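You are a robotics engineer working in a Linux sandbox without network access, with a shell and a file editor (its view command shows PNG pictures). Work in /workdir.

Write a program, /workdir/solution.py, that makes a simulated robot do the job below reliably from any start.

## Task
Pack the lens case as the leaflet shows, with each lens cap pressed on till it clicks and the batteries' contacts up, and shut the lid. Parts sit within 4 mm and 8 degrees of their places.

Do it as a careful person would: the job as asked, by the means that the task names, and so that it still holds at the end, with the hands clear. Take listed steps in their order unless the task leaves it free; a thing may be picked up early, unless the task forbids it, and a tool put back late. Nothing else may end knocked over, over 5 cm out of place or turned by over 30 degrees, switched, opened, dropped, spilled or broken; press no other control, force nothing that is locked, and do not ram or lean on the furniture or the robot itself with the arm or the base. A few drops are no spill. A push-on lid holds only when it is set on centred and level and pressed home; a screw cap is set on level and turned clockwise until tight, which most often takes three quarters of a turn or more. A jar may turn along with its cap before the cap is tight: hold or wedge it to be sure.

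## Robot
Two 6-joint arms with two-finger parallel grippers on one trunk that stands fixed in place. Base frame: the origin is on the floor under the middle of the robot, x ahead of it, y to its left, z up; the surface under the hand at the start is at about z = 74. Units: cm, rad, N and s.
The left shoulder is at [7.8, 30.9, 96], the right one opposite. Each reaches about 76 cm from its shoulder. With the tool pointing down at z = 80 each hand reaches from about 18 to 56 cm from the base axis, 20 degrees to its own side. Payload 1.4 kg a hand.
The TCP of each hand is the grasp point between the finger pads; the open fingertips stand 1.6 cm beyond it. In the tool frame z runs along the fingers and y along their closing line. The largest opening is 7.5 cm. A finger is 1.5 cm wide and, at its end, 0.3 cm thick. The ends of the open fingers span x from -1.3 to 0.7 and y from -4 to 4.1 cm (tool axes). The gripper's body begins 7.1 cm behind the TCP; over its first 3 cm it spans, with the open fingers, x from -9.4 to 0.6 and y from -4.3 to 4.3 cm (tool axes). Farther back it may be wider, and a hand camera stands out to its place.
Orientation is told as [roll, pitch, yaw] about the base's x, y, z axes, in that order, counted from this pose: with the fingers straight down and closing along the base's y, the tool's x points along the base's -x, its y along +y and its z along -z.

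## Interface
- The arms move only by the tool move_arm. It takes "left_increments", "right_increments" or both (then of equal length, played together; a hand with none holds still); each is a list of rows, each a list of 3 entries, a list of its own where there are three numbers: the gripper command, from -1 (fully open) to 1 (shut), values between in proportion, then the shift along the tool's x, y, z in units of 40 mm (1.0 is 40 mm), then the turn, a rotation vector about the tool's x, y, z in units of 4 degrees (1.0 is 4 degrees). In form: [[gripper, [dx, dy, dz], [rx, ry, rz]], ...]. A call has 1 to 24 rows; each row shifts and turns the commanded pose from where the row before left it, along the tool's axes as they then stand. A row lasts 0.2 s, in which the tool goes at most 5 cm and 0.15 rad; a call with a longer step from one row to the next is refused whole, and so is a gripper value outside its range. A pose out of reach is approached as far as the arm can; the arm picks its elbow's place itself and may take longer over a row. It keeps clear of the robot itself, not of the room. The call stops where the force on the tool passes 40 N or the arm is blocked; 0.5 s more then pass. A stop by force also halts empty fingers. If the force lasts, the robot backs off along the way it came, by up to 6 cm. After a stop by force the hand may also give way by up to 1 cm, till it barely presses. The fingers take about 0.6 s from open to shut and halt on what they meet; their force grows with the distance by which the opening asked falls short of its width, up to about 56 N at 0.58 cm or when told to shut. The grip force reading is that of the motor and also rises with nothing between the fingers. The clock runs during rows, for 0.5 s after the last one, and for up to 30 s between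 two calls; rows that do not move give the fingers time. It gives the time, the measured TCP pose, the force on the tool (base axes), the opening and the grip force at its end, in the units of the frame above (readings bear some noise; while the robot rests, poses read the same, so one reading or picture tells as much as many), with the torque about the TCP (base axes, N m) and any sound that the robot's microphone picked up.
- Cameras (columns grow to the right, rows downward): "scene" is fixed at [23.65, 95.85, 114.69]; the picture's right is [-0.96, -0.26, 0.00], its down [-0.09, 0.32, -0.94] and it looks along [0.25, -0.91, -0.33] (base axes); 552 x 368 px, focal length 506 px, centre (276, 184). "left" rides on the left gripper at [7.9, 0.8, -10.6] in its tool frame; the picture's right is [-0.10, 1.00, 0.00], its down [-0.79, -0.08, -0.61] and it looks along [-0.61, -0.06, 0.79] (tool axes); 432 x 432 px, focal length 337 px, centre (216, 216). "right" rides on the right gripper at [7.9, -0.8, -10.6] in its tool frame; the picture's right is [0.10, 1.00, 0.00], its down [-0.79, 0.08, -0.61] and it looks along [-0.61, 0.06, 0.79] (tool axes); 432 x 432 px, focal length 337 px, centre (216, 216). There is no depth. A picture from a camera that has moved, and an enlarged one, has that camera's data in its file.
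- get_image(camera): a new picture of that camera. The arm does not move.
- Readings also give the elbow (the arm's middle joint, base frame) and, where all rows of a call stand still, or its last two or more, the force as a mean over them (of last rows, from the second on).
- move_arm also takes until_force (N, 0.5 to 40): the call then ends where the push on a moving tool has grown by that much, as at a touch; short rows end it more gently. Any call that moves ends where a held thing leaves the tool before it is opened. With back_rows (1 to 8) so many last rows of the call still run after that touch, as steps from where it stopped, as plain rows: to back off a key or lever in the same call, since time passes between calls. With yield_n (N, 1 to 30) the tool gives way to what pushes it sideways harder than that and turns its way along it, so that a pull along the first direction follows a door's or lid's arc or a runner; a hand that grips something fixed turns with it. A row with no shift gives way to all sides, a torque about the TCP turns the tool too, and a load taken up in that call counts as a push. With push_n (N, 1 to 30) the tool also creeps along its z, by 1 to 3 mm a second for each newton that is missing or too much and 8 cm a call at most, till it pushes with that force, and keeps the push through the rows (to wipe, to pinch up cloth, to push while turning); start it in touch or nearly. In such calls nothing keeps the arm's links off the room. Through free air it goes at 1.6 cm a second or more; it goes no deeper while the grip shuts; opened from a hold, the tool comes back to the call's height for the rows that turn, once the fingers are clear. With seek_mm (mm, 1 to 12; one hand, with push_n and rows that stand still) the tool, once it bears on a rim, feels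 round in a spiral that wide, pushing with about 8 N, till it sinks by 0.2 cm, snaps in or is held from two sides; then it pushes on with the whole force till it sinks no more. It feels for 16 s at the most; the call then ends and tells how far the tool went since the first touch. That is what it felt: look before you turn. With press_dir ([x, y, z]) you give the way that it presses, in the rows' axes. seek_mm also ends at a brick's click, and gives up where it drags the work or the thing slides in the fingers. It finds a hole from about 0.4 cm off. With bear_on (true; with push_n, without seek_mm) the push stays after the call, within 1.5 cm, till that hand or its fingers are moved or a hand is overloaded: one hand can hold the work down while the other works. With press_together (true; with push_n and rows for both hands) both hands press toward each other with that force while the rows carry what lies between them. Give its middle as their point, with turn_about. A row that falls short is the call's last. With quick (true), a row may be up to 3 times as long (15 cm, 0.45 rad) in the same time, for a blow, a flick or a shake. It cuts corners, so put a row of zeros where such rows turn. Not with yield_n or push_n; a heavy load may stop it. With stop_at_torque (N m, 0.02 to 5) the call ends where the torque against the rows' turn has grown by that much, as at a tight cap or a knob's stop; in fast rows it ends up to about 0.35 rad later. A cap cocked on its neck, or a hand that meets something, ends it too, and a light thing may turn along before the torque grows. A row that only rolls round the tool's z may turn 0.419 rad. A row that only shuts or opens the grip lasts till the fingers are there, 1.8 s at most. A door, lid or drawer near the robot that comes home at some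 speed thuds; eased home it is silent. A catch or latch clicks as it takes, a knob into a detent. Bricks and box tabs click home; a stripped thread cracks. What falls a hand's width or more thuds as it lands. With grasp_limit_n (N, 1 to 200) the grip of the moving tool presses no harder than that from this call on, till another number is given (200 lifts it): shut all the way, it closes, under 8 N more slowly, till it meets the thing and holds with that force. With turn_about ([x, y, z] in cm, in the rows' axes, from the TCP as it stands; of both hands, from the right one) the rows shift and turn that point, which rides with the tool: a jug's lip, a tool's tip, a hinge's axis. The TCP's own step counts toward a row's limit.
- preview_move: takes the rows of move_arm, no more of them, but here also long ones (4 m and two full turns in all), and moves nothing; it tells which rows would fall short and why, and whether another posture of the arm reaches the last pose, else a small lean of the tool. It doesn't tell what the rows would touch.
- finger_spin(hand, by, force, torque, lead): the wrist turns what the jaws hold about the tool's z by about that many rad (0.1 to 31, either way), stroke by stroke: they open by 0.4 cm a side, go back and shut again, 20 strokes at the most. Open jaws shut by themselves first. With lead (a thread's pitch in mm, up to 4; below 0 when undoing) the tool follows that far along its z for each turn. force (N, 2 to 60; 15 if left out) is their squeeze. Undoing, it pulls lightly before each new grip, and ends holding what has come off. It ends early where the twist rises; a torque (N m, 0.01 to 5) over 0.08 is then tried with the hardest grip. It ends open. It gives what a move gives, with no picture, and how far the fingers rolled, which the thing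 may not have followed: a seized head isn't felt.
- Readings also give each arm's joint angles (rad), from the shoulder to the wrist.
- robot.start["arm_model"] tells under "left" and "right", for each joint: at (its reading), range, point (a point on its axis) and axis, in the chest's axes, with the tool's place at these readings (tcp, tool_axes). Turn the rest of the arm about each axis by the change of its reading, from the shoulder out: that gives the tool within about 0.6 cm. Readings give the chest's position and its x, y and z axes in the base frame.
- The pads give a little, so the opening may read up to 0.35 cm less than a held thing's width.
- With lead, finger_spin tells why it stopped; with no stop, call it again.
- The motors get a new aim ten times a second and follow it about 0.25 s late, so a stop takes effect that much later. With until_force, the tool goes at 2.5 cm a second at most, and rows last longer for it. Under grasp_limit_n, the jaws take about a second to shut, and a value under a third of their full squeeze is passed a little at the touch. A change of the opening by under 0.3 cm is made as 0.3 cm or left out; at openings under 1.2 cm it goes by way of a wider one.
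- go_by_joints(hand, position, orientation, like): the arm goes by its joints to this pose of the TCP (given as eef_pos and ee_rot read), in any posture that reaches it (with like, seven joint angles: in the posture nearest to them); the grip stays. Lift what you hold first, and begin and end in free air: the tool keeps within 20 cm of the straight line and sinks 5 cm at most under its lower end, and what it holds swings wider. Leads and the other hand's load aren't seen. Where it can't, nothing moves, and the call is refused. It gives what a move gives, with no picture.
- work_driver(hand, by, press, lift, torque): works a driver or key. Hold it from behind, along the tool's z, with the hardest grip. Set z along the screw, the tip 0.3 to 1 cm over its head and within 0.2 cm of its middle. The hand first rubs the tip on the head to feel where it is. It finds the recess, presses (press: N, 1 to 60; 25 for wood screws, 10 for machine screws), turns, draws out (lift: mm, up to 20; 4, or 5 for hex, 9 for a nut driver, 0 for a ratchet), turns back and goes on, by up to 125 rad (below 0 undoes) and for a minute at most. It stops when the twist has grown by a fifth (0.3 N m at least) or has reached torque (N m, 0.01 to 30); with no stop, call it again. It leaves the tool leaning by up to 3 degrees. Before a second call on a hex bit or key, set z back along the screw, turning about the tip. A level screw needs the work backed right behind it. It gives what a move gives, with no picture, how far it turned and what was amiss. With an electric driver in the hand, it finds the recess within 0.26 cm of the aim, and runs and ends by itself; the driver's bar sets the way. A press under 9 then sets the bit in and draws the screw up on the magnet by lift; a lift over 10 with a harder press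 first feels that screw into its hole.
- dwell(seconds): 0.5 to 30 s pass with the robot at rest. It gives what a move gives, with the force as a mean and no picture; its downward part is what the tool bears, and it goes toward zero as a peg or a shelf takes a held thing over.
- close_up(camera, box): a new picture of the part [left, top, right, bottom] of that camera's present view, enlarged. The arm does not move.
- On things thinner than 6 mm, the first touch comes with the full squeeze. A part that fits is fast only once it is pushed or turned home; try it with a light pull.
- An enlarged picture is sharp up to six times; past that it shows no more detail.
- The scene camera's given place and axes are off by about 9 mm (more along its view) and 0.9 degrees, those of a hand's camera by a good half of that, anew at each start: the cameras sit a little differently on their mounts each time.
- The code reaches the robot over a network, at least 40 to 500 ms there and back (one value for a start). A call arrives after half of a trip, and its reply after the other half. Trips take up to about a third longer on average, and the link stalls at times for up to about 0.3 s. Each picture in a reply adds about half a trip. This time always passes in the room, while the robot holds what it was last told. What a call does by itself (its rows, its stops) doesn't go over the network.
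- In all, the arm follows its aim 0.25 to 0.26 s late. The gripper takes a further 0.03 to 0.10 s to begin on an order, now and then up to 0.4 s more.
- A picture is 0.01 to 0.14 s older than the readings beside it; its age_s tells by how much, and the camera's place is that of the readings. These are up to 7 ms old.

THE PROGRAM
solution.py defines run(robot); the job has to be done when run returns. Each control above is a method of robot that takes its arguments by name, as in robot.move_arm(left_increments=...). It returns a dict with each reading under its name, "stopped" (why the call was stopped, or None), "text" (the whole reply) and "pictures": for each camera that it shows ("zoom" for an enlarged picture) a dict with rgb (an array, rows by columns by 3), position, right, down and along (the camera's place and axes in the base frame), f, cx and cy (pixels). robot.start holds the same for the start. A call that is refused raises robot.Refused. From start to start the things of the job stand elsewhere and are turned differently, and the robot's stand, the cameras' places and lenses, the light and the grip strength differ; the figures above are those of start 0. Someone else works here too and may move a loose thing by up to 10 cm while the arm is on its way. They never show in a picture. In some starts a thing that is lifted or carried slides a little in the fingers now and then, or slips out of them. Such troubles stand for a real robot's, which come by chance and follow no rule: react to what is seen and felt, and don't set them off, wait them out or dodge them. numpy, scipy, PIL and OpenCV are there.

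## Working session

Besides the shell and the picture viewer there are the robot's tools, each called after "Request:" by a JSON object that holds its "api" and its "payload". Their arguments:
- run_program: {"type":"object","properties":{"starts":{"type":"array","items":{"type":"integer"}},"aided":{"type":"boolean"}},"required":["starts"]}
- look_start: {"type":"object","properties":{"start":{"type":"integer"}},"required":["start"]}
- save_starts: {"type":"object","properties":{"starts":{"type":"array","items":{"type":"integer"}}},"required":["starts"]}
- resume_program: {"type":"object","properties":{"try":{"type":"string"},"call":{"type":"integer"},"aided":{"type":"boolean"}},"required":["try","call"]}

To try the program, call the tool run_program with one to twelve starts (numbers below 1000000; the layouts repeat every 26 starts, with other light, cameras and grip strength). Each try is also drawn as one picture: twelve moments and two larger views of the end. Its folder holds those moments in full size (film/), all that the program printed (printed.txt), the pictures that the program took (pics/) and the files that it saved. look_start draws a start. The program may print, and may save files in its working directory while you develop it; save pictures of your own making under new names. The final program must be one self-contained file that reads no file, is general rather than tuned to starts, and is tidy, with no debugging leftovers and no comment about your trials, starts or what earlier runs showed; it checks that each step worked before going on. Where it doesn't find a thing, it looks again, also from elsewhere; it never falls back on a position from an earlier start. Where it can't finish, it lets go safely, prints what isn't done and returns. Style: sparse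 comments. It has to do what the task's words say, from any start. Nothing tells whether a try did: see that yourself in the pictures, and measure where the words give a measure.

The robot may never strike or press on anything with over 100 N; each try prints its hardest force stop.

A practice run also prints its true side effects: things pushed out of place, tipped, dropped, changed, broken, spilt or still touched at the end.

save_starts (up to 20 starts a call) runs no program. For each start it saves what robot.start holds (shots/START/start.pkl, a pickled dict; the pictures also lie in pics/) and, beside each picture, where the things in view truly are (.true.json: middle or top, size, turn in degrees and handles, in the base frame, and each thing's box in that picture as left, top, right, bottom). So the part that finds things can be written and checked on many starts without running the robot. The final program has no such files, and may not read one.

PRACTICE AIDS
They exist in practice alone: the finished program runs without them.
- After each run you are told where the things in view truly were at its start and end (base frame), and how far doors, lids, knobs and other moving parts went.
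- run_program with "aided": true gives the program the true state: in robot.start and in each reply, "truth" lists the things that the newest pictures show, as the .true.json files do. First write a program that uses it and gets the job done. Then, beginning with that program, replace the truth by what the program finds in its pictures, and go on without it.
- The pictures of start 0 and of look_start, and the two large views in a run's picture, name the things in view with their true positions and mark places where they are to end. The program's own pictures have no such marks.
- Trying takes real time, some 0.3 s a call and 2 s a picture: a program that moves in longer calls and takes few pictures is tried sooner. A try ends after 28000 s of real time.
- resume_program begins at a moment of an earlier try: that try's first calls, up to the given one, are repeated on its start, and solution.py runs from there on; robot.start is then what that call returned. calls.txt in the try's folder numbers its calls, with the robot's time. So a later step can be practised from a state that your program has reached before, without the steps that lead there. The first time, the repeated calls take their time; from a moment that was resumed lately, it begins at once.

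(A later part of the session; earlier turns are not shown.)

```bash
cd /workdir; cat src/h_plan.py
```

```text
# Choosing grips. A grip is the tool's pose in the part's frame; grips are tabled by yaw and by tilt of the hand.

TILTS = np.radians(np.arange(-16, 57, 8))
BITE = {'lens': 0.95, 'cap': 1.15, 'filter': 1.3, 'battery': 1.5}
SQUEEZE = {'lens': 40, 'cap': 50, 'filter': 25, 'battery': 35}
Carry = namedtuple('Carry', 'cost arm part grip pose seat')


def cheapest(options):
    return min(options, key=lambda option: option[0])


def grip_yaws(part):
    return np.arange(0, 2 * np.pi - 0.01, np.pi / 2 if part.period else np.pi / 10)


def grips(part):
    """A cap's steepest grip stops short of the camera touching the table, and takes it with the very fingertips."""
    tilts = np.minimum(TILTS, 50.5 * DEG) if part.kind == 'cap' else TILTS
    pad = part.size[2] - BITE[part.kind] + 0.5 * np.cos(tilts) + 0.65 * np.abs(np.sin(tilts))
    return turn(2, grip_yaws(part))[:, None] @ shift(-0.25 * (tilts < TILTS), 0, pad) @ turn(1, -tilts) @ DOWN @ shift(z=-1.1)


def sides(part):
    """Frames in the part, with y along a line on which the fingers can close and z along a way it could stand."""
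    return (twins(part)[:, None] @ turn(2, grip_yaws(part))).reshape(-1, 4, 4)


def turning_grips(part):
    """Grips from all around the closing line, in a side's frame."""
    h = part.size[2]
    x, z = {'lens': (0, [1.0, h / 2, h - 1.7, h - 0.45]), 'cap': (0, [0.35, 0.7, 1.05]), 'battery': (0, [1.0, 2.6, 4.2]),
            'filter': ([0.6, -0.6, 0.3, -0.3, 0], [2.5, 2.5, 2.5, 2.5, 4.0])}[part.kind]
    return (shift(x, 0, z)[:, None] @ turn(1, np.radians(np.arange(0, 360, 5))) @ DOWN @ shift(z=-1.1)).reshape(-1, 4, 4)


def rests(part, side, spots):
    """For each spot, the part's four resting poses with this side's closing line level; the first is upright."""
    poses = turn(1, np.arange(4) * np.pi / 2) @ inv(side @ part.middle)
    return spots[..., None, :, :] @ shift(z=-part.lowest(poses)) @ poses


def breadth(part, grip):
    if part.period:
        return np.abs(grip[..., :3, 1]) @ part.size
    return part.size[0] - 0.62 * (part.kind == 'lens') * ((grip @ shift(z=1.1))[..., 2, 3] > part.size[2] - 0.7)


def hover(tool, height):
    """The tool drawn back, halfway between straight up and along its fingers."""
    way = EZ - tool[..., :3, 2]
    return shift(*np.moveaxis(way / way[..., 2:] * np.asarray(height)[..., None], -1, 0)) @ tool


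def hover_height(tool):
    return np.maximum(TABLE + 8.6 - tool[..., 2, 3], 3.5)


def strain(arm, stations, solids, width):
    """How awkward it is to work through each column of tool poses; infinite where it can't be done."""
    q = arm.joints(np.array(stations))
    room, cost = slack(q).min(0), np.full(q.shape[1:-1], np.inf)
    for opening in np.unique(np.round(width, 1)):
        rows = (room > 0.03) & (np.round(width, 1) == opening)
        if rows.any():
            gap, height = np.moveaxis(arm.gaps(q[:, rows], solids, opening).min(0), -1, 0)
            cost[rows] = np.where((gap > 0.3) & (height > 0.15), 0.5 / np.clip(gap, 0.3, 2), np.inf)
    tilt = np.arccos(np.clip(-stations[0][..., 2, 2], -1, 1))
    stretch = np.clip(BEND + 0.7 - q[..., 2].min(0), 0, 0.45)
    return (cost + 0.06 / (np.abs(room) + 0.04) + (tilt / 0.6) ** 2 + (stretch / 0.35) ** 2
            + 0.4 * q[0, ..., 4] ** 2 + 0.12 * q[0, ..., 5] ** 2)


def pick_strain(arm, part, pose, solids, table):
    tool = pose @ table
    cost, fair = np.full(tool.shape[:-2], np.inf), (tool[..., 2, 2] < -0.45) & (np.abs(tool[..., 2, 1]) < 0.4)
    tool, width = tool[fair], np.broadcast_to(breadth(part, table), fair.shape)[fair]
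    stations = [tool, shift(z=2.5) @ tool] + [hover(tool, k * hover_height(tool)) for k in (0.5, 1)]
    shown = arm.world.in_sight((stations[-1] @ arm.mount)[:, :3, 3], (tool @ shift(z=1.1))[:, :3, 3], margin=0.6, solids=solids)
    cost[fair] = strain(arm, stations, solids, np.minimum(width + 1.7, 7.5)) + 3 * ~shown
    return cost


def rise(part):
    return 3.0 if part.kind == 'cap' else DEPTH + 3.5


def place_strain(arm, part, pose, solids):
    tool = pose @ grips(part)
    cost = strain(arm, [shift(z=k * rise(part)) @ tool for k in (0, 0.5, 1)], solids, breadth(part, grips(part)) + 1.0)
    if part.kind == 'cap':
        # A hand that gives way sideways when it presses down would drag the cap off centre.
        q = arm.joints(tool)
        give = (fk(arm.side, loaded(arm.side, q, EZ)) - fk(arm.side, q))[..., :3, 3]
        cost += (np.arccos(unit(give)[..., 2]) / 0.55) ** 2
    return cost


def best_carry(arm, part, picks, places, pose, seat=None):
    """The cheapest grip that suits both ends, with the part turned in its place as that needs."""
    count = len(picks)
    total = picks[:, None] + places[None]
    if part.period:
        total[(np.arange(count)[:, None] + np.arange(count)) % 2 == 1] = np.inf
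    # A part that has given trouble is tried with other grips.
    pick, place, tilt = np.unravel_index((total + part.failures * RANDOM.random(total.shape)).argmin(), total.shape)
    return Carry(total[pick, place, tilt], arm, part, grips(part)[pick, tilt], pose @ turn(2, (place - pick) * 2 * np.pi / count), seat)


def free_spots(world, part, solids, count):
    """Random poses on the table with room around them, and how much."""
    (front, right), (_, left) = world.table
    spots = flat(*RANDOM.uniform([front + 5.5, right + 2, -np.pi], [56, left - 2, np.pi], (count, 3)).T)
    room = np.min([s.distance(spots[:, :3, 3] + EZ * z) for s in solids for z in (1, 5)], 0) - part.size[:2 + part.tumbled].max() / 2
    return spots[room > 2.5], room[room > 2.5]


# Swinging the lid: the open fingers straddle its edge and ride along with it.

Swing = namedtuple('Swing', 'cost arm way goal')
LID_PLAY = 5 * DEG


def straddle(edge, heading, slant, roll):
    """The tool in the lid's frame, pointing along heading in the lid's plane and by slant down through it."""
    half, sin, cos = LID_DEPTH / 2, np.abs(np.sin(slant)), np.cos(slant)
    depth = half * sin + 1.7
    aside = np.sign(slant) * ((half + depth * sin) / cos - half * cos) / 2
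    frame = shift(edge[..., 0], edge[..., 1], half) @ turn(2, heading) @ turn(1, slant)
    return frame @ shift(depth - 1.6, 0, aside) @ turn(1, np.pi / 2) @ turn(2, roll)


def lid_angles(way, start, goal, gap, count):
    """From the angle start to goal, but no lower than where the led point is gap above the case."""
    return np.linspace(start, np.maximum(goal, -gap / way[..., 1]), count, axis=-1)


def lid_path(case, way, angles):
    """Tool poses at the lid's angles. A way holds the point on the edge, its inward heading, the hand's own
    heading and slant at the start and at the end, and its roll."""
    x, y, inward, veer0, veer1, slant0, slant1, roll = [c[..., None] for c in np.moveaxis(way, -1, 0)]
    share = np.clip((LID_OPEN - angles) / (LID_OPEN - 0.15), 0, 1)
    return lid_frame(case, angles) @ straddle(np.stack([x, y], -1), inward + veer0 + (veer1 - veer0) * share,
                                              slant0 + (slant1 - slant0) * share, roll)


def plan_lid(arm, world, case, start, goal, skip=()):
    """The cheapest way for this arm to lead the lid from one angle to another."""
    edges = [(x, -LID_LENGTH, np.pi / 2) for x in (-13, -9, -5, 5, 9, 13)] + [(-15.5, -15, 0), (15.5, -15, np.pi)]
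    k, *rest = grid(range(len(edges)), span(0.9, 0.3), span(0.9, 0.3), span(0.6, 0.2), [0.45, 0.58], [-np.pi / 2, np.pi / 2])
    ways = np.c_[(np.array(edges)[k], *rest)]
    ways = ways[slack(arm.joints(lid_path(case, ways, np.full((1, 1), max(start, goal)))[:, 0])) > 0.04]
    angles = lid_angles(ways, start, goal, 2.2, 7)[:, [0, *range(7), 6]]
    tools = lid_path(case, ways, angles) @ shift(z=-5 * np.r_[1, np.zeros(7), goal > 0])
    q = arm.joints(tools)
    room = slack(q).min(1)
    cost = 0.1 / (np.abs(room) + 0.05) + np.square(ways[:, 3:6]).sum(1) + np.abs(np.diff(q, axis=1)).max((1, 2))
    solids, hand = world.solids(('lid', *skip), case) + STAND, hand_balls(7.5)
    for best in np.split(np.argsort(np.where(room > 0.04, cost, np.inf))[:min(700, (room > 0.04).sum())], [40, 200]):
        for station in range(8, -1, -1):
            if len(best):
                points = apply(inv(lid_frame(case, angles[best, station])) @ tools[best, station], hand[:, :3])
                lid = np.min([s.distance(points + HINGE * EY) - hand[:, 3] for s in case_solids(shift(), 0)[2:]], (0, 2))
                rest = arm.gaps(q[best, station], solids, 7.5)
                best = best[(rest > [0.1 if station > 6 else 0.5, 1]).all(1) & (lid > 0.1)]
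        if len(best):
            return Swing(cost[best[0]], arm, ways[best[0]], goal)
    return Swing(np.inf, arm, None, goal)


# Sliding the case: the shut fingers stand in an empty pocket and pull. It trails like a sledge.

CASE_CENTRE, CASE_GYRATION, PIN_DEPTH = np.array([0, 2.0]), 13.0, 1.8
Drag = namedtuple('Drag', 'arm pocket way length poses')


def trail(case, pocket, ways, steps):
    """The case's pose after each centimetre for which the pocket is pulled along each of the ways."""
    point, yaw, poses = (case @ np.r_[pocket, 0, 1])[:2], np.full(len(ways), yaw_of(case)), []
    lever = pocket - CASE_CENTRE
    for step in range(1, steps + 1):
        r = turn(2, yaw)[:, :2, :2] @ lever
        yaw = yaw + (r[:, 0] * ways[:, 1] - r[:, 1] * ways[:, 0]) / (CASE_GYRATION ** 2 + lever @ lever)
        poses.append(flat(*(point + step * ways).T, yaw, FOAM) @ shift(*-pocket))
    return np.stack(poses, 1)


def pin_poses(arm, point):
    """Tool poses, by roll and tilt, with the shut fingers' ends at a point of the foam's plane, sunk into it."""
    heading = np.arctan2(point[1] - 30 * arm.side, point[0] - 6)
    lean = flat(*point[:2], heading, FOAM - PIN_DEPTH) @ turn(2, span(0.5, 0.5))[:, None] @ turn(1, -TILTS[1:-1])
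    return lean[:, :, None] @ DOWN @ turn(2, span(1.6, 0.8)) @ shift(z=-1.6)


def pin_strain(arm, world, case, pocket, skip=()):
    tool = pin_poses(arm, case @ np.r_[pocket, 0, 1])
    stations = [hover(tool, height) for height in (PIN_DEPTH + 1, PIN_DEPTH + 5)]
    cost = strain(arm, stations, world.solids(skip, case) + STAND, np.zeros(tool.shape[:-2]))
    return np.where(slack(arm.joints(tool)) > 0.03, cost, np.inf)


def outline(thing):
    """Upright discs (x, y, radius, height) that stand for a thing seen from above."""
    if thing.kind == 'rack':
        points = apply(thing.pose, oblong(0, 0, 0, *thing.size[:2] - 1, 1.5)[0])
        return np.array([[x, y, 0.7, 2] for x, y, _ in points])
    middle, corners = (thing.pose @ thing.middle)[:2, 3], thing.solid().corners()
    return np.array([[*middle, norm(corners[:, :2] - middle).max(), corners[:, 2].max() - TABLE + 0.5]])


def clearance(cases, discs):
    """How far each disc stays from the case, its handle and its open lid, for many poses of the case."""
    x, y, _ = np.moveaxis(apply(inv(cases), discs[:, :3]), -1, 0)
    back = np.where(discs[:, 3] <= 2, HINGE + 0.5, HINGE + 3.7 + 0.33 * discs[:, 3])
    boxes = (np.abs(x) - 15.5, np.maximum(y - back, -8.7 - y)), (np.abs(x) - 4.8, np.abs(y + 9.4) - 2)
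    return np.min([np.hypot(np.maximum(a, 0), np.maximum(b, 0)) for a, b in boxes], 0) - discs[:, 2]
```

```bash
cd /workdir; cat src/i_hands.py src/g_look.py
```

```text
# Taking things and putting them down.

class Hands(Lookout):
    def pick(self, carry):
        world, arm, part, grip = self.world, carry.arm, carry.part, carry.grip
        self.use(arm)
        across, expected = breadth(part, grip), part.pose
        arm.set_width(min(across + 1.7, 7.5), grasp_limit_n=SQUEEZE[part.kind])
        tool = expected @ grip
        arm.travel(arm.joints(hover(tool, hover_height(tool))))
        pose, seen = self.inspect(arm, part, 1.2 + 0.4 * min(part.failures, 2)), part if part.slot is None else world.rack
        # What was found in the same place again may merely show badly from here.
        if pose is None and part.failures > 1 and not part.tumbled and seen.last_pose is not None:
            pose = expected if norm((seen.pose - seen.last_pose)[:2, 3]) < 1 else None
        if pose is None:
            world.empty += [(expected @ part.middle)[:2, 3]] * part.tumbled
            self.lose(seen)
        if norm(pose[:2, 3] - expected[:2, 3]) > 1:
            raise Trouble(f'the {part.name} has moved')
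        tool = pose @ grip
        above = hover(tool, part.solid(pose).corners()[:, 2].max() - tool[2, 3] + 1.6 if part.tumbled else BITE[part.kind] + 0.6)
        arm.go(above)
        arm.settle(above, 0.25, 0.4)
        arm.go(tool, 0.6)
        for higher in (0, 0.25, 0.5):
            arm.settle(shift(z=higher) @ tool, 0.15, 0.12)
            arm.set_width(0, 6)
            misfit = arm.width - across + 0.1
            if abs(misfit) < (0.8 if part.tumbled and across > 2 else 0.35):
                break
            arm.set_width(min(across + 1.7, 7.5), 3)
            if misfit < 0.4 - across:
                world.empty.append((pose @ part.middle)[:2, 3])
            # Only a lens that was taken by its wider ring is worth another try, a little higher.
            if part.kind != 'lens' or not 0 < misfit < 1 or higher > 0.4:
                self.lose(part)
        # The closing fingers centre the part and square it up.
        arm.hold = arm.first_hold = from_twist(to_twist(inv(arm.tool) @ tool) * [1, 0, 1, 0, 1, 0]) @ inv(grip)
        arm.held, arm.held_width, arm.heard, part.slot = part, arm.width, '', None
        arm.go(shift(z=2.5 + part.tumbled) @ arm.tool, 0.5)
        self.check_hold(arm)

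    def mislay(self, thing, tumbled=False):
        self.world.move(thing, None)
        thing.seat, thing.slot, thing.tumbled = None, None, tumbled or thing.tumbled
        self.must_search, self.peeked = True, False

    def lose(self, thing, tumbled=False):
        self.mislay(thing, tumbled)
        raise Trouble(f'the {thing.name} is not where it was thought to be')

    def check_hold(self, arm, view=None):
        """Finds how the part sits in the fingers; it may have slid or swung about the pads."""
        part = arm.held
        model = part.any_side(48, ANY) if part.tumbled else part.close
        view = view or self.view(arm, part.solid(arm.tool @ arm.hold).corners(0.6))
        x, z, pitch = grid(span(0.66, 0.06), span(1.2, 0.06) - 0.24, span(24 * DEG, 1.5 * DEG))
        holds = shift(x, 0, z + 1.1) @ turn(1, pitch) @ shift(z=-1.1) @ arm.first_hold
        unlikely = 0.09 * np.log1p((x * x + z * z) / 0.16 + (pitch / 0.06) ** 2)
        hold = holds[np.argmax(match(view, model, view.tool @ holds, 0.06) - unlikely)]
        fit = Fit(view, model, inv(arm.mount) @ hold, (0.14, 0.08, 0.05), outer_doubt(hold, 0.05, 0.06, 0.05, 0.015, 0.01, 0.015))
        if fit.support > 0.6:
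            arm.hold = arm.mount @ fit.pose
        part.pose = arm.tool @ arm.hold

    def tool_for(self, arm, pose, planned):
        """The tool's pose that puts the held part at pose, turned as near to the planned one as the part allows."""
        tool = pose @ inv(arm.hold)
        error = wrap(yaw_of(planned @ turn(2, np.pi / 2)) - yaw_of(tool @ turn(2, np.pi / 2)))
        place = shift(*pose[:3, 3])
        return place @ turn(2, error - wrap(error, arm.held.period) if arm.held.period else error) @ inv(place) @ tool

    def sight(self, arm, seat):
        """The held part's place as the hand's camera has it from here."""
        world, part, case = self.world, arm.held, self.sight_case(arm)
        part.pose = arm.tool @ arm.hold
        if part.kind != 'cap':
            self.check_hold(arm)
            return case @ seat
        lens = world.part('lens', part.colour)
        lens.pose = case @ lens.seat
        view = self.view(arm, np.vstack([part.solid().corners(0.4), DEPTH * EZ + lens.solid().corners(0.3)[:20]]))
        self.check_hold(arm, view)
        view = view.without([part.solid()])
        fit = Fit(view, world.unhidden(view, lens.model, lens.pose, (lens, part)) or lens.model, inv(view.pose) @ lens.pose,
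                  (0.35, 0.2, 0.1, 0.06), doubt(0.15, 0.15, 0.04, 0.003, 0.003, 0.001))
        return (fit.world @ inv(lens.seat) if fit.support > 0.5 else case) @ seat

    def insert(self, carry):
        world, arm, part = self.world, carry.arm, carry.part
        depth = CAP_DEPTH if part.kind == 'cap' else DEPTH
        goal = world.case @ carry.seat

        def target(up):
            tool = self.tool_for(arm, goal, carry.pose @ carry.grip)
            if slack(arm.joints(tool)) < -0.1 or lean_of(inv(carry.pose @ carry.grip) @ tool) > 12 * DEG:
                raise Trouble(f'the {part.name} has swung in the fingers')
            return shift(z=up) @ tool

        def height():
            return (inv(goal) @ arm.tool @ arm.hold)[2, 3]

        arm.travel(arm.joints(target(rise(part))))
        goal = self.sight(arm, carry.seat)
        for nudge in (0, 0, -0.2, 0.2, 0):
            arm.go(target(depth + 1))
            arm.settle(target(depth + 1), 0.2, 0.3)
            goal = shift(*nudge * unit(arm.tool[:3, 0] * [1, 1, 0])) @ self.sight(arm, carry.seat)
            arm.go(target(depth + 0.45), 0.3)
            arm.settle(target(depth + 0.45), 0.1, 0.2)
            if (self.press_on if part.kind == 'cap' else self.slide_in)(arm, target, height):
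                arm.line(shift(z=-0.2) @ arm.tool, 0.6)
                self.let_go(arm, 1.0)
                part.seat = carry.seat
                arm.go(shift(z=4) @ arm.tool)
                return part.kind == 'cap' or self.check_seat(arm, part)
            reached = height()
            arm.line(arm.tool, 0.6)
            arm.go(shift(z=depth + 1.2 - height()) @ arm.tool, 0.5)
            if not -0.5 < reached < depth + 0.9:
                break
            self.check_hold(arm)
        world.adrift = 1.5
        raise Trouble(f'the {part.name} does not go in')

    def check_seat(self, arm, part):
        view = self.view(arm, part.solid(self.world.case @ part.seat).corners(1.0))
        if not (self.world.seated(view, part, part.seat) or any(self.seat_verdicts(part, part.seat))):
            self.lose(part, tumbled=True)

    def slide_in(self, arm, target, height):
        """Lowers the part into its pocket; one that catches on the rim is led back to the middle and wiggled."""
        arm.line(target(DEPTH - 1.8), 0.25)
        aside = np.zeros(3)
        for radius in (0, 0, 0.3, 0.55):
            if height() > DEPTH - 0.7:
                aside = np.clip(aside + (target(0) - arm.tool)[:3, 3] * [1, 1, 0], -1, 1)
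                arm.push(shift(*aside) @ target(height()), -5 * EZ, 0.3)
            if height() > DEPTH - 0.7 and radius:
                arm.play([shift(*step) @ arm.aim for step in circle(0, 0, 0, radius, 8)[0]] + [arm.aim])
        if height() < DEPTH - 0.7:
            arm.line(target(-0.7), 0.3)
        if 0.4 <= height() < DEPTH - 0.7:
            arm.push(target(0), -7 * EZ)
        return height() < 0.5

    def press_on(self, arm, target, height):
        """Presses straight down till the cap clicks; one that stays on the lens's rim is felt round it first."""
        arm.line(target(CAP_DEPTH - 0.5), 0.2)
        arm.push(target(height()), -5 * EZ)
        if height() > CAP_DEPTH - 0.35:
            arm.play([], 3, push_n=12, seek_mm=4, press_dir=(-arm.tool[2, :3]).tolist())
            arm.reset_command()
        for force in (11, 17, 24):
            if 'snap' not in arm.heard and -0.5 < height() < CAP_DEPTH - 0.35:
                arm.push(target(height()), -force * EZ)
        return 'snap' in arm.heard

    def let_go(self, arm, room):
        arm.held.pose, arm.held = arm.tool @ arm.hold, None
        arm.set_width(min(arm.held_width + room, 7.5), 2)
        arm.take_up()

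    def set_down(self, carry):
        arm, part = carry.arm, carry.part

        def target(up):
            return shift(z=up) @ self.tool_for(arm, carry.pose, carry.pose @ carry.grip)

        arm.travel(arm.joints(target(2.5)))
        self.check_hold(arm)
        arm.go(target(0.6), 0.6)
        arm.settle(target(0.6), 0.4, 0.25)
        arm.line(target(-0.7), 0.25)
        arm.line(shift(z=-0.15) @ arm.tool, 0.4)
        rest = target(0) @ arm.hold
        self.let_go(arm, 1.8)
        self.world.lay(part, shift(*(part.pose - rest)[:2, 3]) @ rest)
        arm.go(hover(arm.tool, hover_height(arm.tool)), 0.7)
        if self.inspect(arm, part) is None:
            self.lose(part, tumbled=True)

    def carry(self, carry):
        self.pick(carry)
        (self.set_down if carry.seat is None else self.insert)(carry)

    def drag(self, drag):
        world, arm = self.world, drag.arm
        self.use(arm)
        arm.set_width(0, 3)
        costs = [pin_strain(arm, world, case, drag.pocket) for case in (world.case, drag.poses[-1])]
        choice = np.unravel_index(np.argmin(sum(costs)), costs[0].shape)

        def pin(way):
            return pin_poses(arm, (world.case @ np.r_[drag.pocket, 0, 1])[:2] + way * drag.way)[choice]

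        def gone():
            return (arm.tool @ shift(z=1.6) - pin(0) @ shift(z=1.6))[:2, 3] @ drag.way

        arm.travel(arm.joints(hover(pin(0), PIN_DEPTH + 5)))
        for height in (2.5, 0.6):
            self.sight_case(arm)
            arm.go(hover(pin(0), PIN_DEPTH + height), 0.7)
        arm.settle(hover(pin(0), PIN_DEPTH + 0.6), 0.25, 0.3)
        arm.line(hover(pin(0), -0.3), 0.4)
        short = arm.tool[2, 3] - pin(0)[2, 3]
        if short > PIN_DEPTH - 0.6:
            raise Trouble('the fingers do not go into the pocket')
        end, force = drag.length + (1.5 if drag.pocket[1] > 0 else 0.7), 0.0
        for _ in range(30):
            before = gone()
            if before > end - 0.4 or force > 26 or arm.tool[2, 3] > pin(before)[2, 3] + max(short + 0.5, 1.2):
                break
            # Fingers that lean against the way would ride out of the pocket unless they bear down.
            arm.push(pin(min(before + 1.5, end)), force * np.r_[drag.way, min(drag.way @ arm.tool[:2, 2], 0)], 0.7)
            force = max(force + 3 * (min(1.3, end - before) - gone() + before), 0)
        share = int(np.clip(gone() - end + drag.length - 0.5, 0, len(drag.poses) - 1))
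        arm.line(shift(*-0.5 * drag.way) @ arm.tool, 0.7)
        arm.take_up()
        world.calibration.put_case(drag.poses[share], 1.5)
        world.adrift = 1.5
        arm.go(hover(arm.tool, PIN_DEPTH + 5))

    def swing(self, swing):
        world, (_, arm, way, goal) = self.world, swing
        self.use(arm)
        arm.set_width(7.5, 3)
        angles = lid_angles(way, world.lid, goal - LID_PLAY * (goal == LID_AJAR), 1.3, int(abs(goal - world.lid) / 0.05) + 2)
        tools = lid_path(world.case, way, angles)
        arm.travel(arm.joints(tools[0] @ shift(z=-5)))
        for back in (2.5, 0):
            arm.go(tools[0] @ shift(z=-back), 0.7)
            arm.settle(tools[0] @ shift(z=-back), 0.3, 0.3)
        arm.play(fk(arm.side, arm.joints(tools)))
        world.lid = goal
        if goal:
            arm.go(lid_path(world.case, way, np.array([goal]))[0], 0.5)
            arm.go(arm.tool @ shift(z=-5), 0.7)
        else:
            out = -(world.case @ turn(2, way[2]))[:3, 0]
            arm.line(shift(*2.4 * out - 0.3 * EZ) @ tools[-1], 0.2)
            arm.go(shift(*1.2 * out + 6 * EZ) @ arm.tool)
        self.see_lid(arm)
        self.must_search = bool(world.missing())
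        if abs(world.lid - goal) > (15 * DEG if goal else 0):
            raise Trouble('the lid has not followed the hand')

    def see_lid(self, arm):
        world, angles = self.world, np.radians(np.arange(-3, 112, 0.7))
        points = apply(lid_frame(world.case, world.lid), oblong(0, -HINGE, 2, 31, 17.4, 3)[0])
        for distance in (34, 42):
            for view in self.view_of(arm, points, ('case', 'lid', *world.parts), distance):
                scores = match(view, LID_EDGES, lid_frame(world.case, angles), 0.35)
                fit = Fit(view, LID_EDGES, inv(view.pose) @ lid_frame(world.case, angles[scores.argmax()]),
                          (0.6, 0.4, 0.2, 0.1), doubt(0.3, 0.3, 0.2, 0.04, 0.004, 0.012))
                if fit.support > 0.5 and fit.count > 30:
                    angle = -to_twist(inv(world.case) @ fit.world)[3]
                    world.lid = 0.0 if angle < 3 * DEG else LID_OPEN if angle > LID_OPEN - 4 * DEG else angle
                    return

    def put_back(self, arm):
        """Puts the held part on the table, however it sits in the fingers; upright if that can be done."""
        self.use(arm)
        part, grip, solids = arm.held, inv(arm.hold), self.world.solids((arm.held,)) + STAND
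        side = max(sides(part), key=lambda side: side[:3, 1] @ grip[:3, 1])
        poses = rests(part, side, free_spots(self.world, part, solids, 3000)[0]).reshape(-1, 4, 4)
        hand = hand_balls(arm.width)
        lift = np.maximum(TABLE + 0.2 - (apply(poses @ grip, hand[:, :3])[..., 2] - hand[:, 3]).min(1), 0)
        cost = pick_strain(arm, part, shift(z=lift) @ poses, solids, grip) + 4 * lift + 8 * (lean_of(poses) > 0.1)
        cost += norm(poses[:, :3, 3] - arm.tool[:3, 3]) / 15
        if not np.isfinite(cost).any():
            raise Trouble(f'there is nowhere to put the {part.name}')
        self.set_down(Carry(cost.min(), arm, part, grip, poses[cost.argmin()], None))
        if part.kind == 'cap':
            self.mislay(part, tumbled=True)


# Finding things.

SWEEP = [(heading, *joints) for headings, joints in (((0.4, 0, -0.4, -0.8), (-0.2, 1.8, 1.48, 0, 0)),
                                                     ((-0.8, -0.4, 0, 0.4), (0.25, 1.25, 1.48, 0, 0)),
                                                     ((0.2, -0.15, -0.5, -0.85), (0.58, 0.92, 1.45, -0.25, 1.57)))
         for heading in headings]
CELLS = np.c_[tuple(grid(np.arange(23, 78, 2.5), np.arange(-55, 56, 2.5), [TABLE + 1.4]))]


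class Lookout:
    def __init__(self, robot):
        self.world, self.must_search, self.peeked = World(), False, False
        self.arms = [Arm(robot, self.world, side) for side in (-1, 1)]
        self.arms[0].other, self.arms[1].other = self.arms[::-1]

    def use(self, arm):
        if not arm.other.parked:
            arm.other.travel(arm.other.park)

    def view(self, arm, points=None):
        view = arm.look(points)
        view.hide_gripper()
        return view

    def sweep(self, arm, offset):
        """Pictures of the table from well above it, and those that show how the camera sits against the fingers."""
        self.use(arm)
        views = []
        for q in SWEEP:
            arm.travel((q + offset * np.array([1, 0, 0, 0, 0, 2])) * [arm.side, 1, 1, 1, arm.side, arm.side])
            views.append(arm.look())
        blend = copy.copy(views[0])
        blend.log = np.mean([view.log for view in views], 0)
        fingers = next(([view.without([])] for view in [blend] + views if self.world.see_fingers(view)), [])
        for view in views:
            view.hide_gripper()
        return views, fingers

    def survey(self):
        world, views, fingers = self.world, [], []
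        for arm in self.arms:
            arm.go(shift(z=max(102 - arm.tool[2, 3], 0)) @ arm.tool, 2.5)
        for offset in (0, -0.2):
            for arm in self.arms:
                table, own = self.sweep(arm, offset)
                views, fingers = table + views, own + fingers
            if world.search_case(views[::2]) or world.search_case(views[1::2]):
                break
        else:
            raise Trouble('the case was not found')
        world.calibrate(views, fingers)
        world.search_leaflet(views)
        for arm in self.arms[::-1]:
            self.use(arm)
            for y in (10, 35) if world.leaflet is None else ():
                views += self.view_of(arm, np.array([[68, y * arm.side, TABLE + 7]]), (), 45)
                world.search_leaflet(views)
            for roll in (-1.0, 0.0, 1.0):
                views += self.view_of(arm, apply(world.case, CASE_EDGES.place[::5]), ('case',), 30, roll)
        world.calibrate(views, fingers)
        world.search_leaflet(views)
        self.search([t for t in world.parts if t.kind != 'filter'] + [world.rack], views, looks=8)
        world.measure_table(views)

    def view_of(self, arm, points, skip, distance, roll=None, enlarged=None):
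        """Moves to where the points show well and takes a picture: a list of one view, or of none."""
        q, middle = arm.postures(6000), points.mean(0)
        q = q[arm.sees(q, middle[None], [])[:, 0]]
        ray = (arm.tool_at(q) @ arm.mount)[:, :3, 3] - middle
        shown = arm.sees(q, points, self.world.solids(skip)).mean(1)
        cost = 12 * (1 - shown) + np.abs(norm(ray) - distance) / 5 + np.abs(np.arccos(unit(ray)[:, 2]) - 0.45) * 4
        cost += norm((q - arm.q) * LEVER) / 40 if roll is None else 2 * np.abs(q[:, 5] - roll) + np.abs(q[:, 4])
        return [self.view(arm, enlarged)] if arm.go_to_best(q, np.where(shown > 0.25, cost, np.inf)) else []

    def find_case(self):
        """Looks for the case where it is thought to be, then all around."""
        world, views, distance = self.world, [], 29 + self.world.adrift
        world.adrift = 0.0
        for arm in sorted(self.arms, key=lambda arm: arm.parked) * 2:
            self.use(arm)
            points = apply(world.case, CASE_EDGES.place[::5])
            for view in self.view_of(arm, points, ('case',), distance + 4 * len(views)):
                views.append(view)
                world.calibration.put_case(world.case, 1.5)
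                if world.see_case(view) is not None or world.search_case(views):
                    return
        raise Trouble('the case was not found')

    def sight_case(self, arm):
        """The case's pose as the hand's camera has it from here. If it should show but doesn't, it is looked for."""
        world, tool, before = self.world, arm.tool, self.world.case
        view = self.view(arm).without([arm.held.solid(tool @ arm.hold)] if arm.held else [])
        case = world.see_case(view)
        if case is None and world.shown(view) >= 30:
            world.adrift = 10.0
            arm.go(hover(tool, 4))
            self.find_case()
            if norm(apply(world.case - before, CASE_EDGES.place)).max() > 1:
                raise Trouble('the case has been moved')
            self.use(arm)
            arm.travel(arm.joints(hover(tool, 4)))
            arm.go(tool)
        return world.case if case is None else case

    def cells(self):
        return CELLS + (self.world.floor(CELLS) - TABLE)[:, None] * EZ

    def cover(self, view):
        eye, cells = view.pose[:3, 3], self.cells()
        shown = np.isfinite(view.colours(shift(), cells)[:, 0]) & self.world.in_sight(eye, cells, margin=1.0)
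        return shown * np.clip((55 - norm(cells - eye)) / 25, 0, 0.8)

    def search(self, things, views=(), near=None, looks=20):
        """Looks from ever new places, at what has been seen least, until the things are found and confirmed."""
        world, fits, views = self.world, [], list(views)
        wanted = np.ones(len(CELLS)) if near is None else 0.03 + (norm(CELLS[:, :2] - near[:2]) < 12)
        wanted = wanted * np.clip((76 - np.minimum(*[norm(CELLS[:, :2] - [6, y]) for y in (30, -30)])) / 8, 0, 1)
        for left in range(looks, -1, -1):
            for view in views:
                fits += world.sightings(view, [t for t in things if t.pose is None])
                wanted *= 1 - self.cover(view)
            for thing, votes in world.assign(fits, things):
                place = thing.pose[:2, 3]
                if votes < 0.9 and not self.confirm(thing):
                    thing.pose, fits = None, [f for f in fits if f.thing.name != thing.name
                                              or norm(f.world[:2, 3] - place) > 1.5]
            if all(t.pose is not None for t in things):
                return True
            wanted *= np.min([s.distance(CELLS) for s in world.solids()], 0) > 1
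            views = self.view_most(wanted) if left else []
        return False

    def view_most(self, wanted):
        big, options = [s for s in self.world.solids() if isinstance(s.owner, str)], []
        best = np.argsort(-wanted)[:250]
        cells = self.cells()[best]
        for arm in self.arms:
            if arm.held is None:
                q = arm.postures(3000)
                q = q[(arm.gaps(q, arm.obstacles()) > [3, 8.5]).all(1)]
                reach = norm(cells - (arm.tool_at(q) @ arm.mount)[:, None, :3, 3])
                gain = (arm.sees(q, cells, big) * np.clip((55 - reach) / 25, 0, 0.8)) @ wanted[best]
                options.append((gain.max() * (1 if arm.parked else 1.3), arm, q, gain))
        _, arm, q, gain = max(options, key=lambda option: option[0])
        self.use(arm)
        return [self.view(arm)] if arm.go_to_best(q, -gain) else []

    def search_tumbled(self, part, looks, within):
        world, tried = self.world, []
        wanted = np.exp(-np.square(norm(CELLS[:, :2] - part.last_pose[:2, 3]) / within))
        for _ in range(looks):
            for view in self.view_most(wanted):
                wanted *= 1 - self.cover(view)
                for pose in world.tumbled_sightings(view, part, within + 3)[:3]:
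                    place = (pose @ part.middle)[:3, 3]
                    if not world.proved_empty(place) and sum(norm(place[:2] - other) < 2 for other in tried) < 2:
                        tried.append(place[:2])
                        if self.make_out(part, pose):
                            return

    def two_views(self, part, points, enlarged):
        """Close pictures of the points from two sides, as far as the arms can get them."""
        count = 0
        for arm, roll in itertools.product(self.nearest_arms(points.mean(0)), (-1.0, 1.0)):
            if count < 2:
                self.use(arm)
                for view in self.view_of(arm, points, self.world.mates(part), 22, roll, enlarged):
                    count += 1
                    yield view

    def make_out(self, part, guess):
        part.pose = guess
        around = (guess @ part.middle)[:3, 3] + np.vstack([np.eye(3), -np.eye(3)]) * (norm(part.size) / 2 + 2.2)
        views = list(self.two_views(part, part.solid().corners(), around))
        if not (views and self.world.make_out(views, part)):
            part.pose = None
        return part.pose is not None

    def search_missing(self):
        """Looks for what hasn't been found or has gone: near its last place first, then farther off."""
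        world = self.world
        for looks, within in ((4, 11), (12, 30)):
            standing = [t for t in world.missing() if not t.tumbled and t.kind != 'filter']
            last = [t.last_pose for t in standing if t.last_pose is not None] + [world.case @ shift(y=HINGE + 9)]
            self.search(standing, near=last[0][:3, 3], looks=looks)
            for part in world.missing():
                if part.last_pose is not None and part is not world.rack and not self.dropped_in(part):
                    self.search_tumbled(part, looks // 2 + 2, within)
        self.must_search = False

    def dropped_in(self, part):
        """Whether a part that left the fingers over its pocket has slid home by itself."""
        for seat in self.world.free_seats(part) if part.kind != 'cap' else ():
            pose = self.world.case @ seat
            if norm(pose[:2, 3] - part.last_pose[:2, 3]) < 2.5 and sum(self.seat_verdicts(part, seat)) == 2:
                part.pose, part.seat, part.tumbled = pose, seat, False
        return part.seat is not None

    def seat_verdicts(self, part, seat):
        solid = part.solid(self.world.case @ seat)
        for view in self.two_views(part, solid.corners()[solid.corners()[:, 2] > FOAM], solid.corners(1)):
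            self.world.see_case(self.view(view.arm))
            yield self.world.seated(view, part, seat)

    def nearest_arms(self, point):
        """The arms to look with, one after the other."""
        arms = sorted(self.arms, key=lambda arm: -arm.side * point[1])
        return arms[0], arms[0] if abs(point[1]) > 20 else arms[1]

    def confirm(self, thing):
        for arm in self.nearest_arms(thing.pose[:3, 3]):
            self.use(arm)
            if self.view_of(arm, thing.solid().corners(), (thing,), 24) and self.inspect(arm, thing) is not None:
                return True
        return False

    def inspect(self, arm, thing, within=1.2):
        """Refines a resting thing's pose from an enlarged picture. Gives the pose as this hand sees it, or None."""
        world = self.world
        seen = thing if thing.slot is None else world.rack
        view = self.view(arm, np.vstack([seen.solid().corners(within), thing.solid().corners(within)]))
        fit = world.refit_tumbled(view, thing, within) if thing.tumbled else world.refit(view, seen, seen.pose, within)
        if fit is None or not thing.tumbled and fit.merit < (0.2 if thing.kind == 'lens' else 0.32):
            return None
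        lower = seen.pose[2, 3] - fit.world[2, 3]
        world.move(seen, shift(z=lower * is_square(fit.world)) @ fit.world if thing.tumbled else level(fit.world, TABLE))
        return fit.world if thing.tumbled else shift(z=-lower) @ thing.pose
```

```bash
cd /workdir; cat src/f_arm.py src/e_body.py
```

```text
class Trouble(Exception):
    """A step didn't go as planned; the caller may try again."""


LEVER = np.array([40, 40, 32, 22, 18, 10])


class Arm:
    def __init__(self, robot, world, side):
        self.robot, self.world, self.side = robot, world, side
        self.name = 'left' if side > 0 else 'right'
        self.heard = ''
        self.read(robot.start)
        self.command = fk(side, self.q)
        self.take_up()
        self.grip, self.other = -1.0, None
        self.held, self.hold, self.first_hold, self.held_width = None, None, None, 0.0
        self.lens = robot.start['pictures'][self.name]
        self.eye = inv(self.aim) @ np.r_[self.lens['position'], 1]
        self.park = np.array([0.75 * side, -0.3, 1.75, 1.48, 0, 0])

    def read(self, reply):
        roll, pitch, yaw = reply[self.name + '_ee_rot']
        self.q = ik(self.side, shift(*reply[self.name + '_eef_pos']) @ turn(2, yaw) @ turn(1, pitch) @ turn(0, roll) @ DOWN)
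        self.width, self.force = reply[self.name + '_gripper_width'], np.array(reply[self.name + '_ft_force'])
        self.reply, self.stopped, self.fell_short = reply, reply['stopped'], 'out of reach' in reply['text']
        self.heard += ''.join(line for line in reply['text'].splitlines() if line.startswith('heard'))

    def take_up(self):
        """Counts the posture as the aim; the command's lead over it makes up for the joints' sag and friction."""
        self.aim, self.lead = fk(self.side, self.q), ik(self.side, self.command) - self.q

    def reset_command(self):
        """Makes the measured pose the commanded one, for when the robot's command may differ from the one kept here."""
        position, orientation, like = [self.reply[self.name + key] for key in ('_eef_pos', '_ee_rot', '_joint angles')]
        with suppress(self.robot.Refused):
            self.robot.go_by_joints(hand=self.name, position=position, orientation=orientation, like=like)
        self.command = fk(self.side, self.q)
        self.take_up()

    def command_for(self, q):
        return fk(self.side, np.clip(q + self.lead, Q_LOW - Q_SPARE, Q_HIGH + Q_SPARE))

    def tool_at(self, q):
        return self.world.calibration.tool(self.side, q)

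    def joints(self, T):
        return self.world.calibration.joints(self.side, T)

    @property
    def tool(self):
        return self.tool_at(self.q)

    @property
    def mount(self):
        return self.world.calibration.mount(self.side)

    def frames(self, q):
        cal = self.world.calibration
        return [cal.base(self.side) @ T for T in links(self.side, q + cal.errors(self.side)[0])]

    def solids(self, q):
        upper, fore, wrist, tool = self.frames(q)
        return [Solid(upper, (-5, 5), (-5, 5), (-10, UPPER + 4)), Solid(fore, (-5, 5), (-5, 5), (0, FORE + 4)),
                Solid(wrist, (-8, 6), (-5, 5), (0, WRIST + 4)), Solid(tool, (-10, 11), (-7, 7), (-17, 5))]

    def gaps(self, q, solids, width=None, load=None):
        """For each posture, the distance from the solids (4 at most) and the height over the table."""
        hand = hand_balls(self.width if width is None else width)
        shapes = UPPER_BALLS, FORE_BALLS, WRIST_BALLS, hand if load is None else np.vstack([hand, load])
        gap, low = np.full((2, q.size // 6), [[4.0], [np.inf]])
        for T, shape in zip(self.frames(q.reshape(-1, 6)), shapes):
            points, radii = apply(T.astype(np.float32), shape[:, :3].astype(np.float32)), shape[:, 3].astype(np.float32)
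            axes = np.ascontiguousarray(points.T)
            least, most = (axes - radii[:, None]).min(1), (axes + radii[:, None]).max(1)
            low = np.minimum(low, least[2])
            for solid in solids:
                middle, reach = solid.pose[:3, 3:], solid.reach[:, None] + 4
                near = np.flatnonzero(((least < middle + reach) & (most > middle - reach)).all(0))
                if len(near):
                    gap[near] = np.minimum(gap[near], (solid.distance(points[near]) - radii).min(1))
        return np.stack([gap, low - TABLE], -1).reshape(*q.shape[:-1], 2)

    def obstacles(self):
        return self.world.solids((self.held,)) + STAND + self.other.solids(self.other.q)

    @property
    def load(self):
        return None if self.held is None else part_balls(self.held, self.hold)

    @property
    def parked(self):
        return norm((self.q - self.park) * LEVER) < 4

    @property
    def dropped(self):
        return self.held is not None and self.width < self.held_width - 0.45

    def play(self, poses, rest=1, **options):
        """Commands the tool through poses as the readings would give them. Says if it went without a stop."""
        poses = list(poses)
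        poses += (poses[-1:] or [self.aim]) * rest
        for start in range(0, len(poses), 24):
            rows = []
            for self.aim in poses[start:start + 24]:
                step = to_twist(inv(self.command) @ self.command_for(ik(self.side, self.aim)))
                step /= max(1, norm(step[:3]) / 4.9, norm(step[3:]) / 0.148)
                self.command = self.command @ from_twist(step)
                rows.append([self.grip, (step[:3] / 4).tolist(), (step[3:] / (4 * DEG)).tolist()])
            self.read(self.robot.move_arm(**{self.name + '_increments': rows}, **options))
            self.fell_short |= not self.stopped and norm((fk(self.side, self.q) - self.aim)[:3, 3]) > 6
            if self.stopped or self.fell_short:
                self.reset_command()
            if self.dropped:
                raise Trouble(f'the {self.held.name} has slipped out')
            if self.stopped or self.fell_short:
                return False
        return True

    def line(self, T, step=1.0, rest=1, **options):
        """Straight to the true pose T. The aim stays where it is put, so that a push can be taken back."""
        goal = fk(self.side, self.joints(T))
        way = np.r_[goal[:3, 3] - self.aim[:3, 3], to_twist(inv(self.aim) @ goal)[3:]]
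        swing = np.abs(self.joints(T) - ik(self.side, self.aim))[:3].max()
        count = int(max(norm(way[:3]) / step, max(norm(way[3:]), min(swing, 1)) / min(0.06 * step + 0.02, 0.14))) + 1
        poses = [shift(*way[:3] * k) @ self.aim @ from_twist(np.r_[0, 0, 0, way[3:] * k])
                 for k in np.arange(1, count + 1) / count]
        return self.play(poses, rest, **options)

    def go(self, T, step=1.0):
        """Straight through free air; the joints' sag and friction are taken up into the aim."""
        if not self.line(T, step):
            raise Trouble(f'the {self.name} hand met something')
        self.take_up()

    def push(self, T, force, step=0.5):
        return self.line(self.tool_at(loaded(self.side, self.joints(T), force)), step, 2)

    def settle(self, T, within, height=0.15):
        """Nudges the hand till it rests at T; the joints stick and slip by about a millimetre."""
        for _ in range(12):
            error = T[:3, 3] - self.tool[:3, 3]
            askew = to_twist(inv(self.tool) @ T)[3:] * [1, 1, 0.6]
            if norm(askew) > 1.2 * DEG or norm(error) > 0.4:
                self.go(T)
            elif norm(error[:2]) > within or abs(error[2]) > height:
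                error *= [1, 1, abs(error[2]) > height / 2]
                self.play([shift(*error * 0.75) @ self.aim], 0)
            else:
                break
        self.take_up()

    def set_width(self, width, rows=1, **options):
        self.grip = float(np.clip(1 - width / 3.75, -1, 1))
        self.play([], rows, **options)

    def upright(self, q):
        """The nearest postures in which a held part stands upright, as far as the joints allow."""
        if self.held is None or self.held.tumbled or not len(q):
            return q
        pose = self.tool_at(q) @ self.hold
        axis = unit(np.cross(pose[:, :3, 2], EZ)) * lean_of(pose)[:, None]
        pose[:, :3, :3] = Rotation.from_rotvec(axis).as_matrix() @ pose[:, :3, :3]
        return np.clip(self.joints(pose @ inv(self.hold)), Q_LOW + 0.25 * np.eye(6)[2], Q_HIGH)

    def way(self, a, b, pace):
        q = np.linspace(a, b, int(norm((b - a) * LEVER) / pace) + 2)
        change = self.upright(q) - q
        if np.abs(change[[0, -1]]).max() > 0.5 or np.abs(np.diff(change, axis=0)).max() > 0.3:
            return q
        return q + change - np.linspace(change[0], change[-1], len(q))

    def route(self, goal, solids):
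        """Postures to pass on the way. Margins shrink toward an end that is itself close to something."""
        load, ends = self.load, np.array([self.q, goal])
        at_ends, nearest = self.gaps(ends, solids, load=load), min(outreach(ends).min() - 1, 14)

        def free(a, b):
            qs = self.way(a, b, 1.3)
            away = norm((qs[:, None] - ends) * LEVER)[..., None]
            need = np.minimum((at_ends - 0.15 + away * [slope, 0.1 + 1.3 * slope]).min(1), [2.5, 8.0])
            return outreach(qs).min() > nearest and (self.gaps(qs, solids, load=load) >= need).all()

        slope, trees, tools = 0.15, ([[ends[0]]], [[ends[1]]]), fk(self.side, ends)
        lifts = ik(self.side, np.vstack([shift(z=up) @ tools @ shift(z=-back) for up, back in ((4, 4), (7, 0), (0, 7))]))
        found = free(*ends) and [ends[0], ends[1]]
        for slope, spread in zip(*grid((0.15, 0.1, 0.05, 0.01), (4, 7, 11, 16, 22))):
            if found:
                break
            vias = ends[0] + (ends[1] - ends[0]) * RANDOM.uniform(-0.2, 1.2, (150, 1)).clip(0, 1)
            vias = np.clip(vias + RANDOM.normal(0, spread, vias.shape) / LEVER, Q_LOW, Q_HIGH)
            vias = self.upright(vias) if slope > 0.07 else vias
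            vias = vias[(self.gaps(vias, solids, load=load) > np.minimum(at_ends.min(0) + 1, [2.5, 8])).all(1)]
            vias = sorted(vias, key=lambda v: norm((ends - v) * LEVER).sum())[:16]
            for via in list(lifts[(slack(lifts) > 0) & (spread == 7)]) + vias:
                joined = [next((path + [via] for path in sorted(tree, key=lambda p: norm((p[-1] - via) * LEVER))[:2]
                                if free(path[-1], via)), None) for tree in trees]
                if all(joined):
                    found = joined[0] + joined[1][-2::-1]
                    break
                for tree, path in zip(trees, joined):
                    tree += [path] if path else []
        if not found:
            raise Trouble(f'no way for the {self.name} arm')
        for k in range(len(found) - 2, 0, -1):
            if free(found[k - 1], found[k + 1]):
                del found[k]
        return found

    def paced(self, path, solids):
        """Tool poses along a route, the closer together the nearer it comes to things or to the arm's full stretch."""
        poses = []
        for a, b in zip(path, path[1:]):
            qs = self.way(a, b, 0.25)
            Ts, room = fk(self.side, qs), self.gaps(qs, solids, load=self.load).min(1)
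            steps = inv(Ts[:-1]) @ Ts[1:]
            turns = np.maximum(Rotation.from_matrix(steps[:, :3, :3]).magnitude(), np.abs(np.diff(qs, axis=0))[:, :3].max(1))
            speed = np.clip(np.minimum(0.6 + 0.85 * room, 5 * (qs[:, 2] - BEND)), 1, 4)
            time = np.r_[0, np.cumsum(np.maximum(norm(steps[:, :3, 3]), 29 * turns) / speed[1:])]
            ticks = np.linspace(0, time[-1], int(time[-1]) + 2)[1:]
            poses += list(fk(self.side, np.stack([np.interp(ticks, time, angles) for angles in qs.T], 1))) + [Ts[-1]]
        return poses

    def travel(self, goal):
        solids = self.obstacles()
        if np.abs(self.lead).max() > 0.04:
            self.reset_command()
        for _ in range(3):
            if self.play(self.paced(self.route(goal, solids), solids)):
                return self.take_up()
            if self.stopped:
                break
        raise Trouble(f'the {self.name} arm was stopped on its way')

    def look(self, points=None):
        """A picture taken at rest; given points, an enlarged one of the square that holds them."""
        for _ in range(5):
            picture = self.robot.get_image(camera=self.name)['pictures'][self.name] if points is None else self.enlarge(points)
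            if norm(picture['position'] - (fk(self.side, self.q) @ self.eye)[:3]) < 0.25:
                break
            self.play([], 3)
            self.take_up()
        return View(picture, self)

    def enlarge(self, points):
        X, size = apply(inv(self.tool @ self.mount), points), len(self.lens['rgb'])
        uv = X[:, :2] / np.maximum(X[:, 2:], 1) * self.lens['f'] + [self.lens['cx'], self.lens['cy']]
        side = int(np.clip(np.ptp(uv, axis=0).max(), size / 6, size))
        left, top = np.clip((uv.min(0) + uv.max(0) - side) / 2, 0, size - side).astype(int).tolist()
        return self.robot.close_up(camera=self.name, box=[left, top, left + side, top + side])['pictures']['zoom']

    def sees(self, q, points, solids):
        """Which points lie, from each posture, in the part of the picture that the fingers leave free."""
        cameras = self.tool_at(q) @ self.mount
        X = apply(inv(cameras), points)
        u, v = np.abs(X[..., 0] / X[..., 2]), X[..., 1] / X[..., 2]
        shown = (X[..., 2] > 8) & (v > -0.56) & ((u < 0.56) & (v < -0.16) | (u < 0.17) & (v < 0.22))
        return shown & self.world.in_sight(cameras[..., None, :3, 3], points + 0 * X, solids=solids, margin=0.5)

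    def postures(self, count):
        q = RANDOM.uniform([-1.25, -0.6, 0.5, 0.3, -0.9, -1.95], [1.25, 1.3, 2.3, 1.48, 0.9, 1.95], (count, 6))
        tool = fk(self.side, q)
        return q[(np.abs(tool[:, 2, 3] - 95) < 12) & (tool[:, 2, 2] < -0.55) & (tool[:, 0, 3] > 20)]

    def go_to_best(self, q, cost):
        """Goes to the cheapest of these postures that is well clear of everything and can be got to."""
        q = q[np.argsort(cost)[:min(400, np.isfinite(cost).sum())]]
        for goal in q[(self.gaps(q, self.obstacles(), load=self.load) > [3, 8.5]).all(1)][:4]:
            try:
                self.route(goal, self.obstacles())
            except Trouble:
                continue
            self.travel(goal)
            return True
        return False


# The arms' shape as balls (x, y, z, radius), and paths that keep it clear of things.

def balls(a, b, count):
    return np.linspace(a, b, count)


FINGER = np.vstack([balls((0.45, 0.15, 1.45, 0.2), (0.35, 0.35, -1.2, 0.35), 5),
                    balls((-0.4, 0.12, 1.45, 0.17), (-1.7, 0.15, 0.15, 0.2), 3),
                    balls((-2.5, 0.2, -0.8, 0.25), (-4.8, 0.3, -3.4, 0.3), 4),
                    balls((0.15, 0.6, -2.3, 0.6), (-0.4, 1.4, -5.3, 1.3), 3),
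                    balls((-1.2, 0.3, -1.2, 0.35), (-3.2, 0.9, -4.8, 0.9), 3),
                    balls((-6.3, 0.4, -4.1, 0.4), (-9.1, 0.5, -4.8, 0.5), 3),
                    balls((-3.5, 1.2, -6.5, 1.3), (-8.3, 1.0, -6.5, 1.2), 3)])
PALM = np.vstack([balls((x, -2.9, -8.4, 2.1), (x, 2.9, -8.4, 2.1), 3) for x in (-1, -4.4, -7.8)]
                 + [balls((-4.4, 0, -11.5, 3.6), (-4.4, 0, -16.6, 3.6), 3),
                    balls((1.5, 0, -12.3, 1.3), (5.5, 0, -12.3, 1.3), 3), [[8.5, 0, -11.5, 2.3]]])
WRIST_BALLS = np.array([[0, 0, 0, 4.5], [0, 0, 4, 4], [-4, 0, WRIST, 4], [3, 0, WRIST, 3.5]])
FORE_BALLS = balls((0, 0, 0, 5), (0, 0, FORE - 4, 4), 6)
UPPER_BALLS = balls((0, 0, 8, 5), (0, 0, UPPER - 5, 5), 3)
STAND = [Solid(shift(), (-20, 17.3), (-47, 47), (0, 89), owner='stand')]


def hand_balls(width):
    finger = FINGER + [0, width / 2, 0, 0]
    return np.vstack([finger, finger * [1, -1, 1, 1], PALM])


def part_balls(thing, hold):
    """A held part's rims, in the tool frame."""
    x, y, z = thing.size
    rim = oblong(0, 0, 0, x, y, 1.0)[0] if thing.period else circle(0, 0, 0, x / 2, 14)[0]
    points = apply(hold, np.vstack([rim + EZ * h for h in np.linspace(0, z, int(z / 2) + 2)] + [0 * EZ]))
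    return np.c_[points, np.zeros(len(points))]
```

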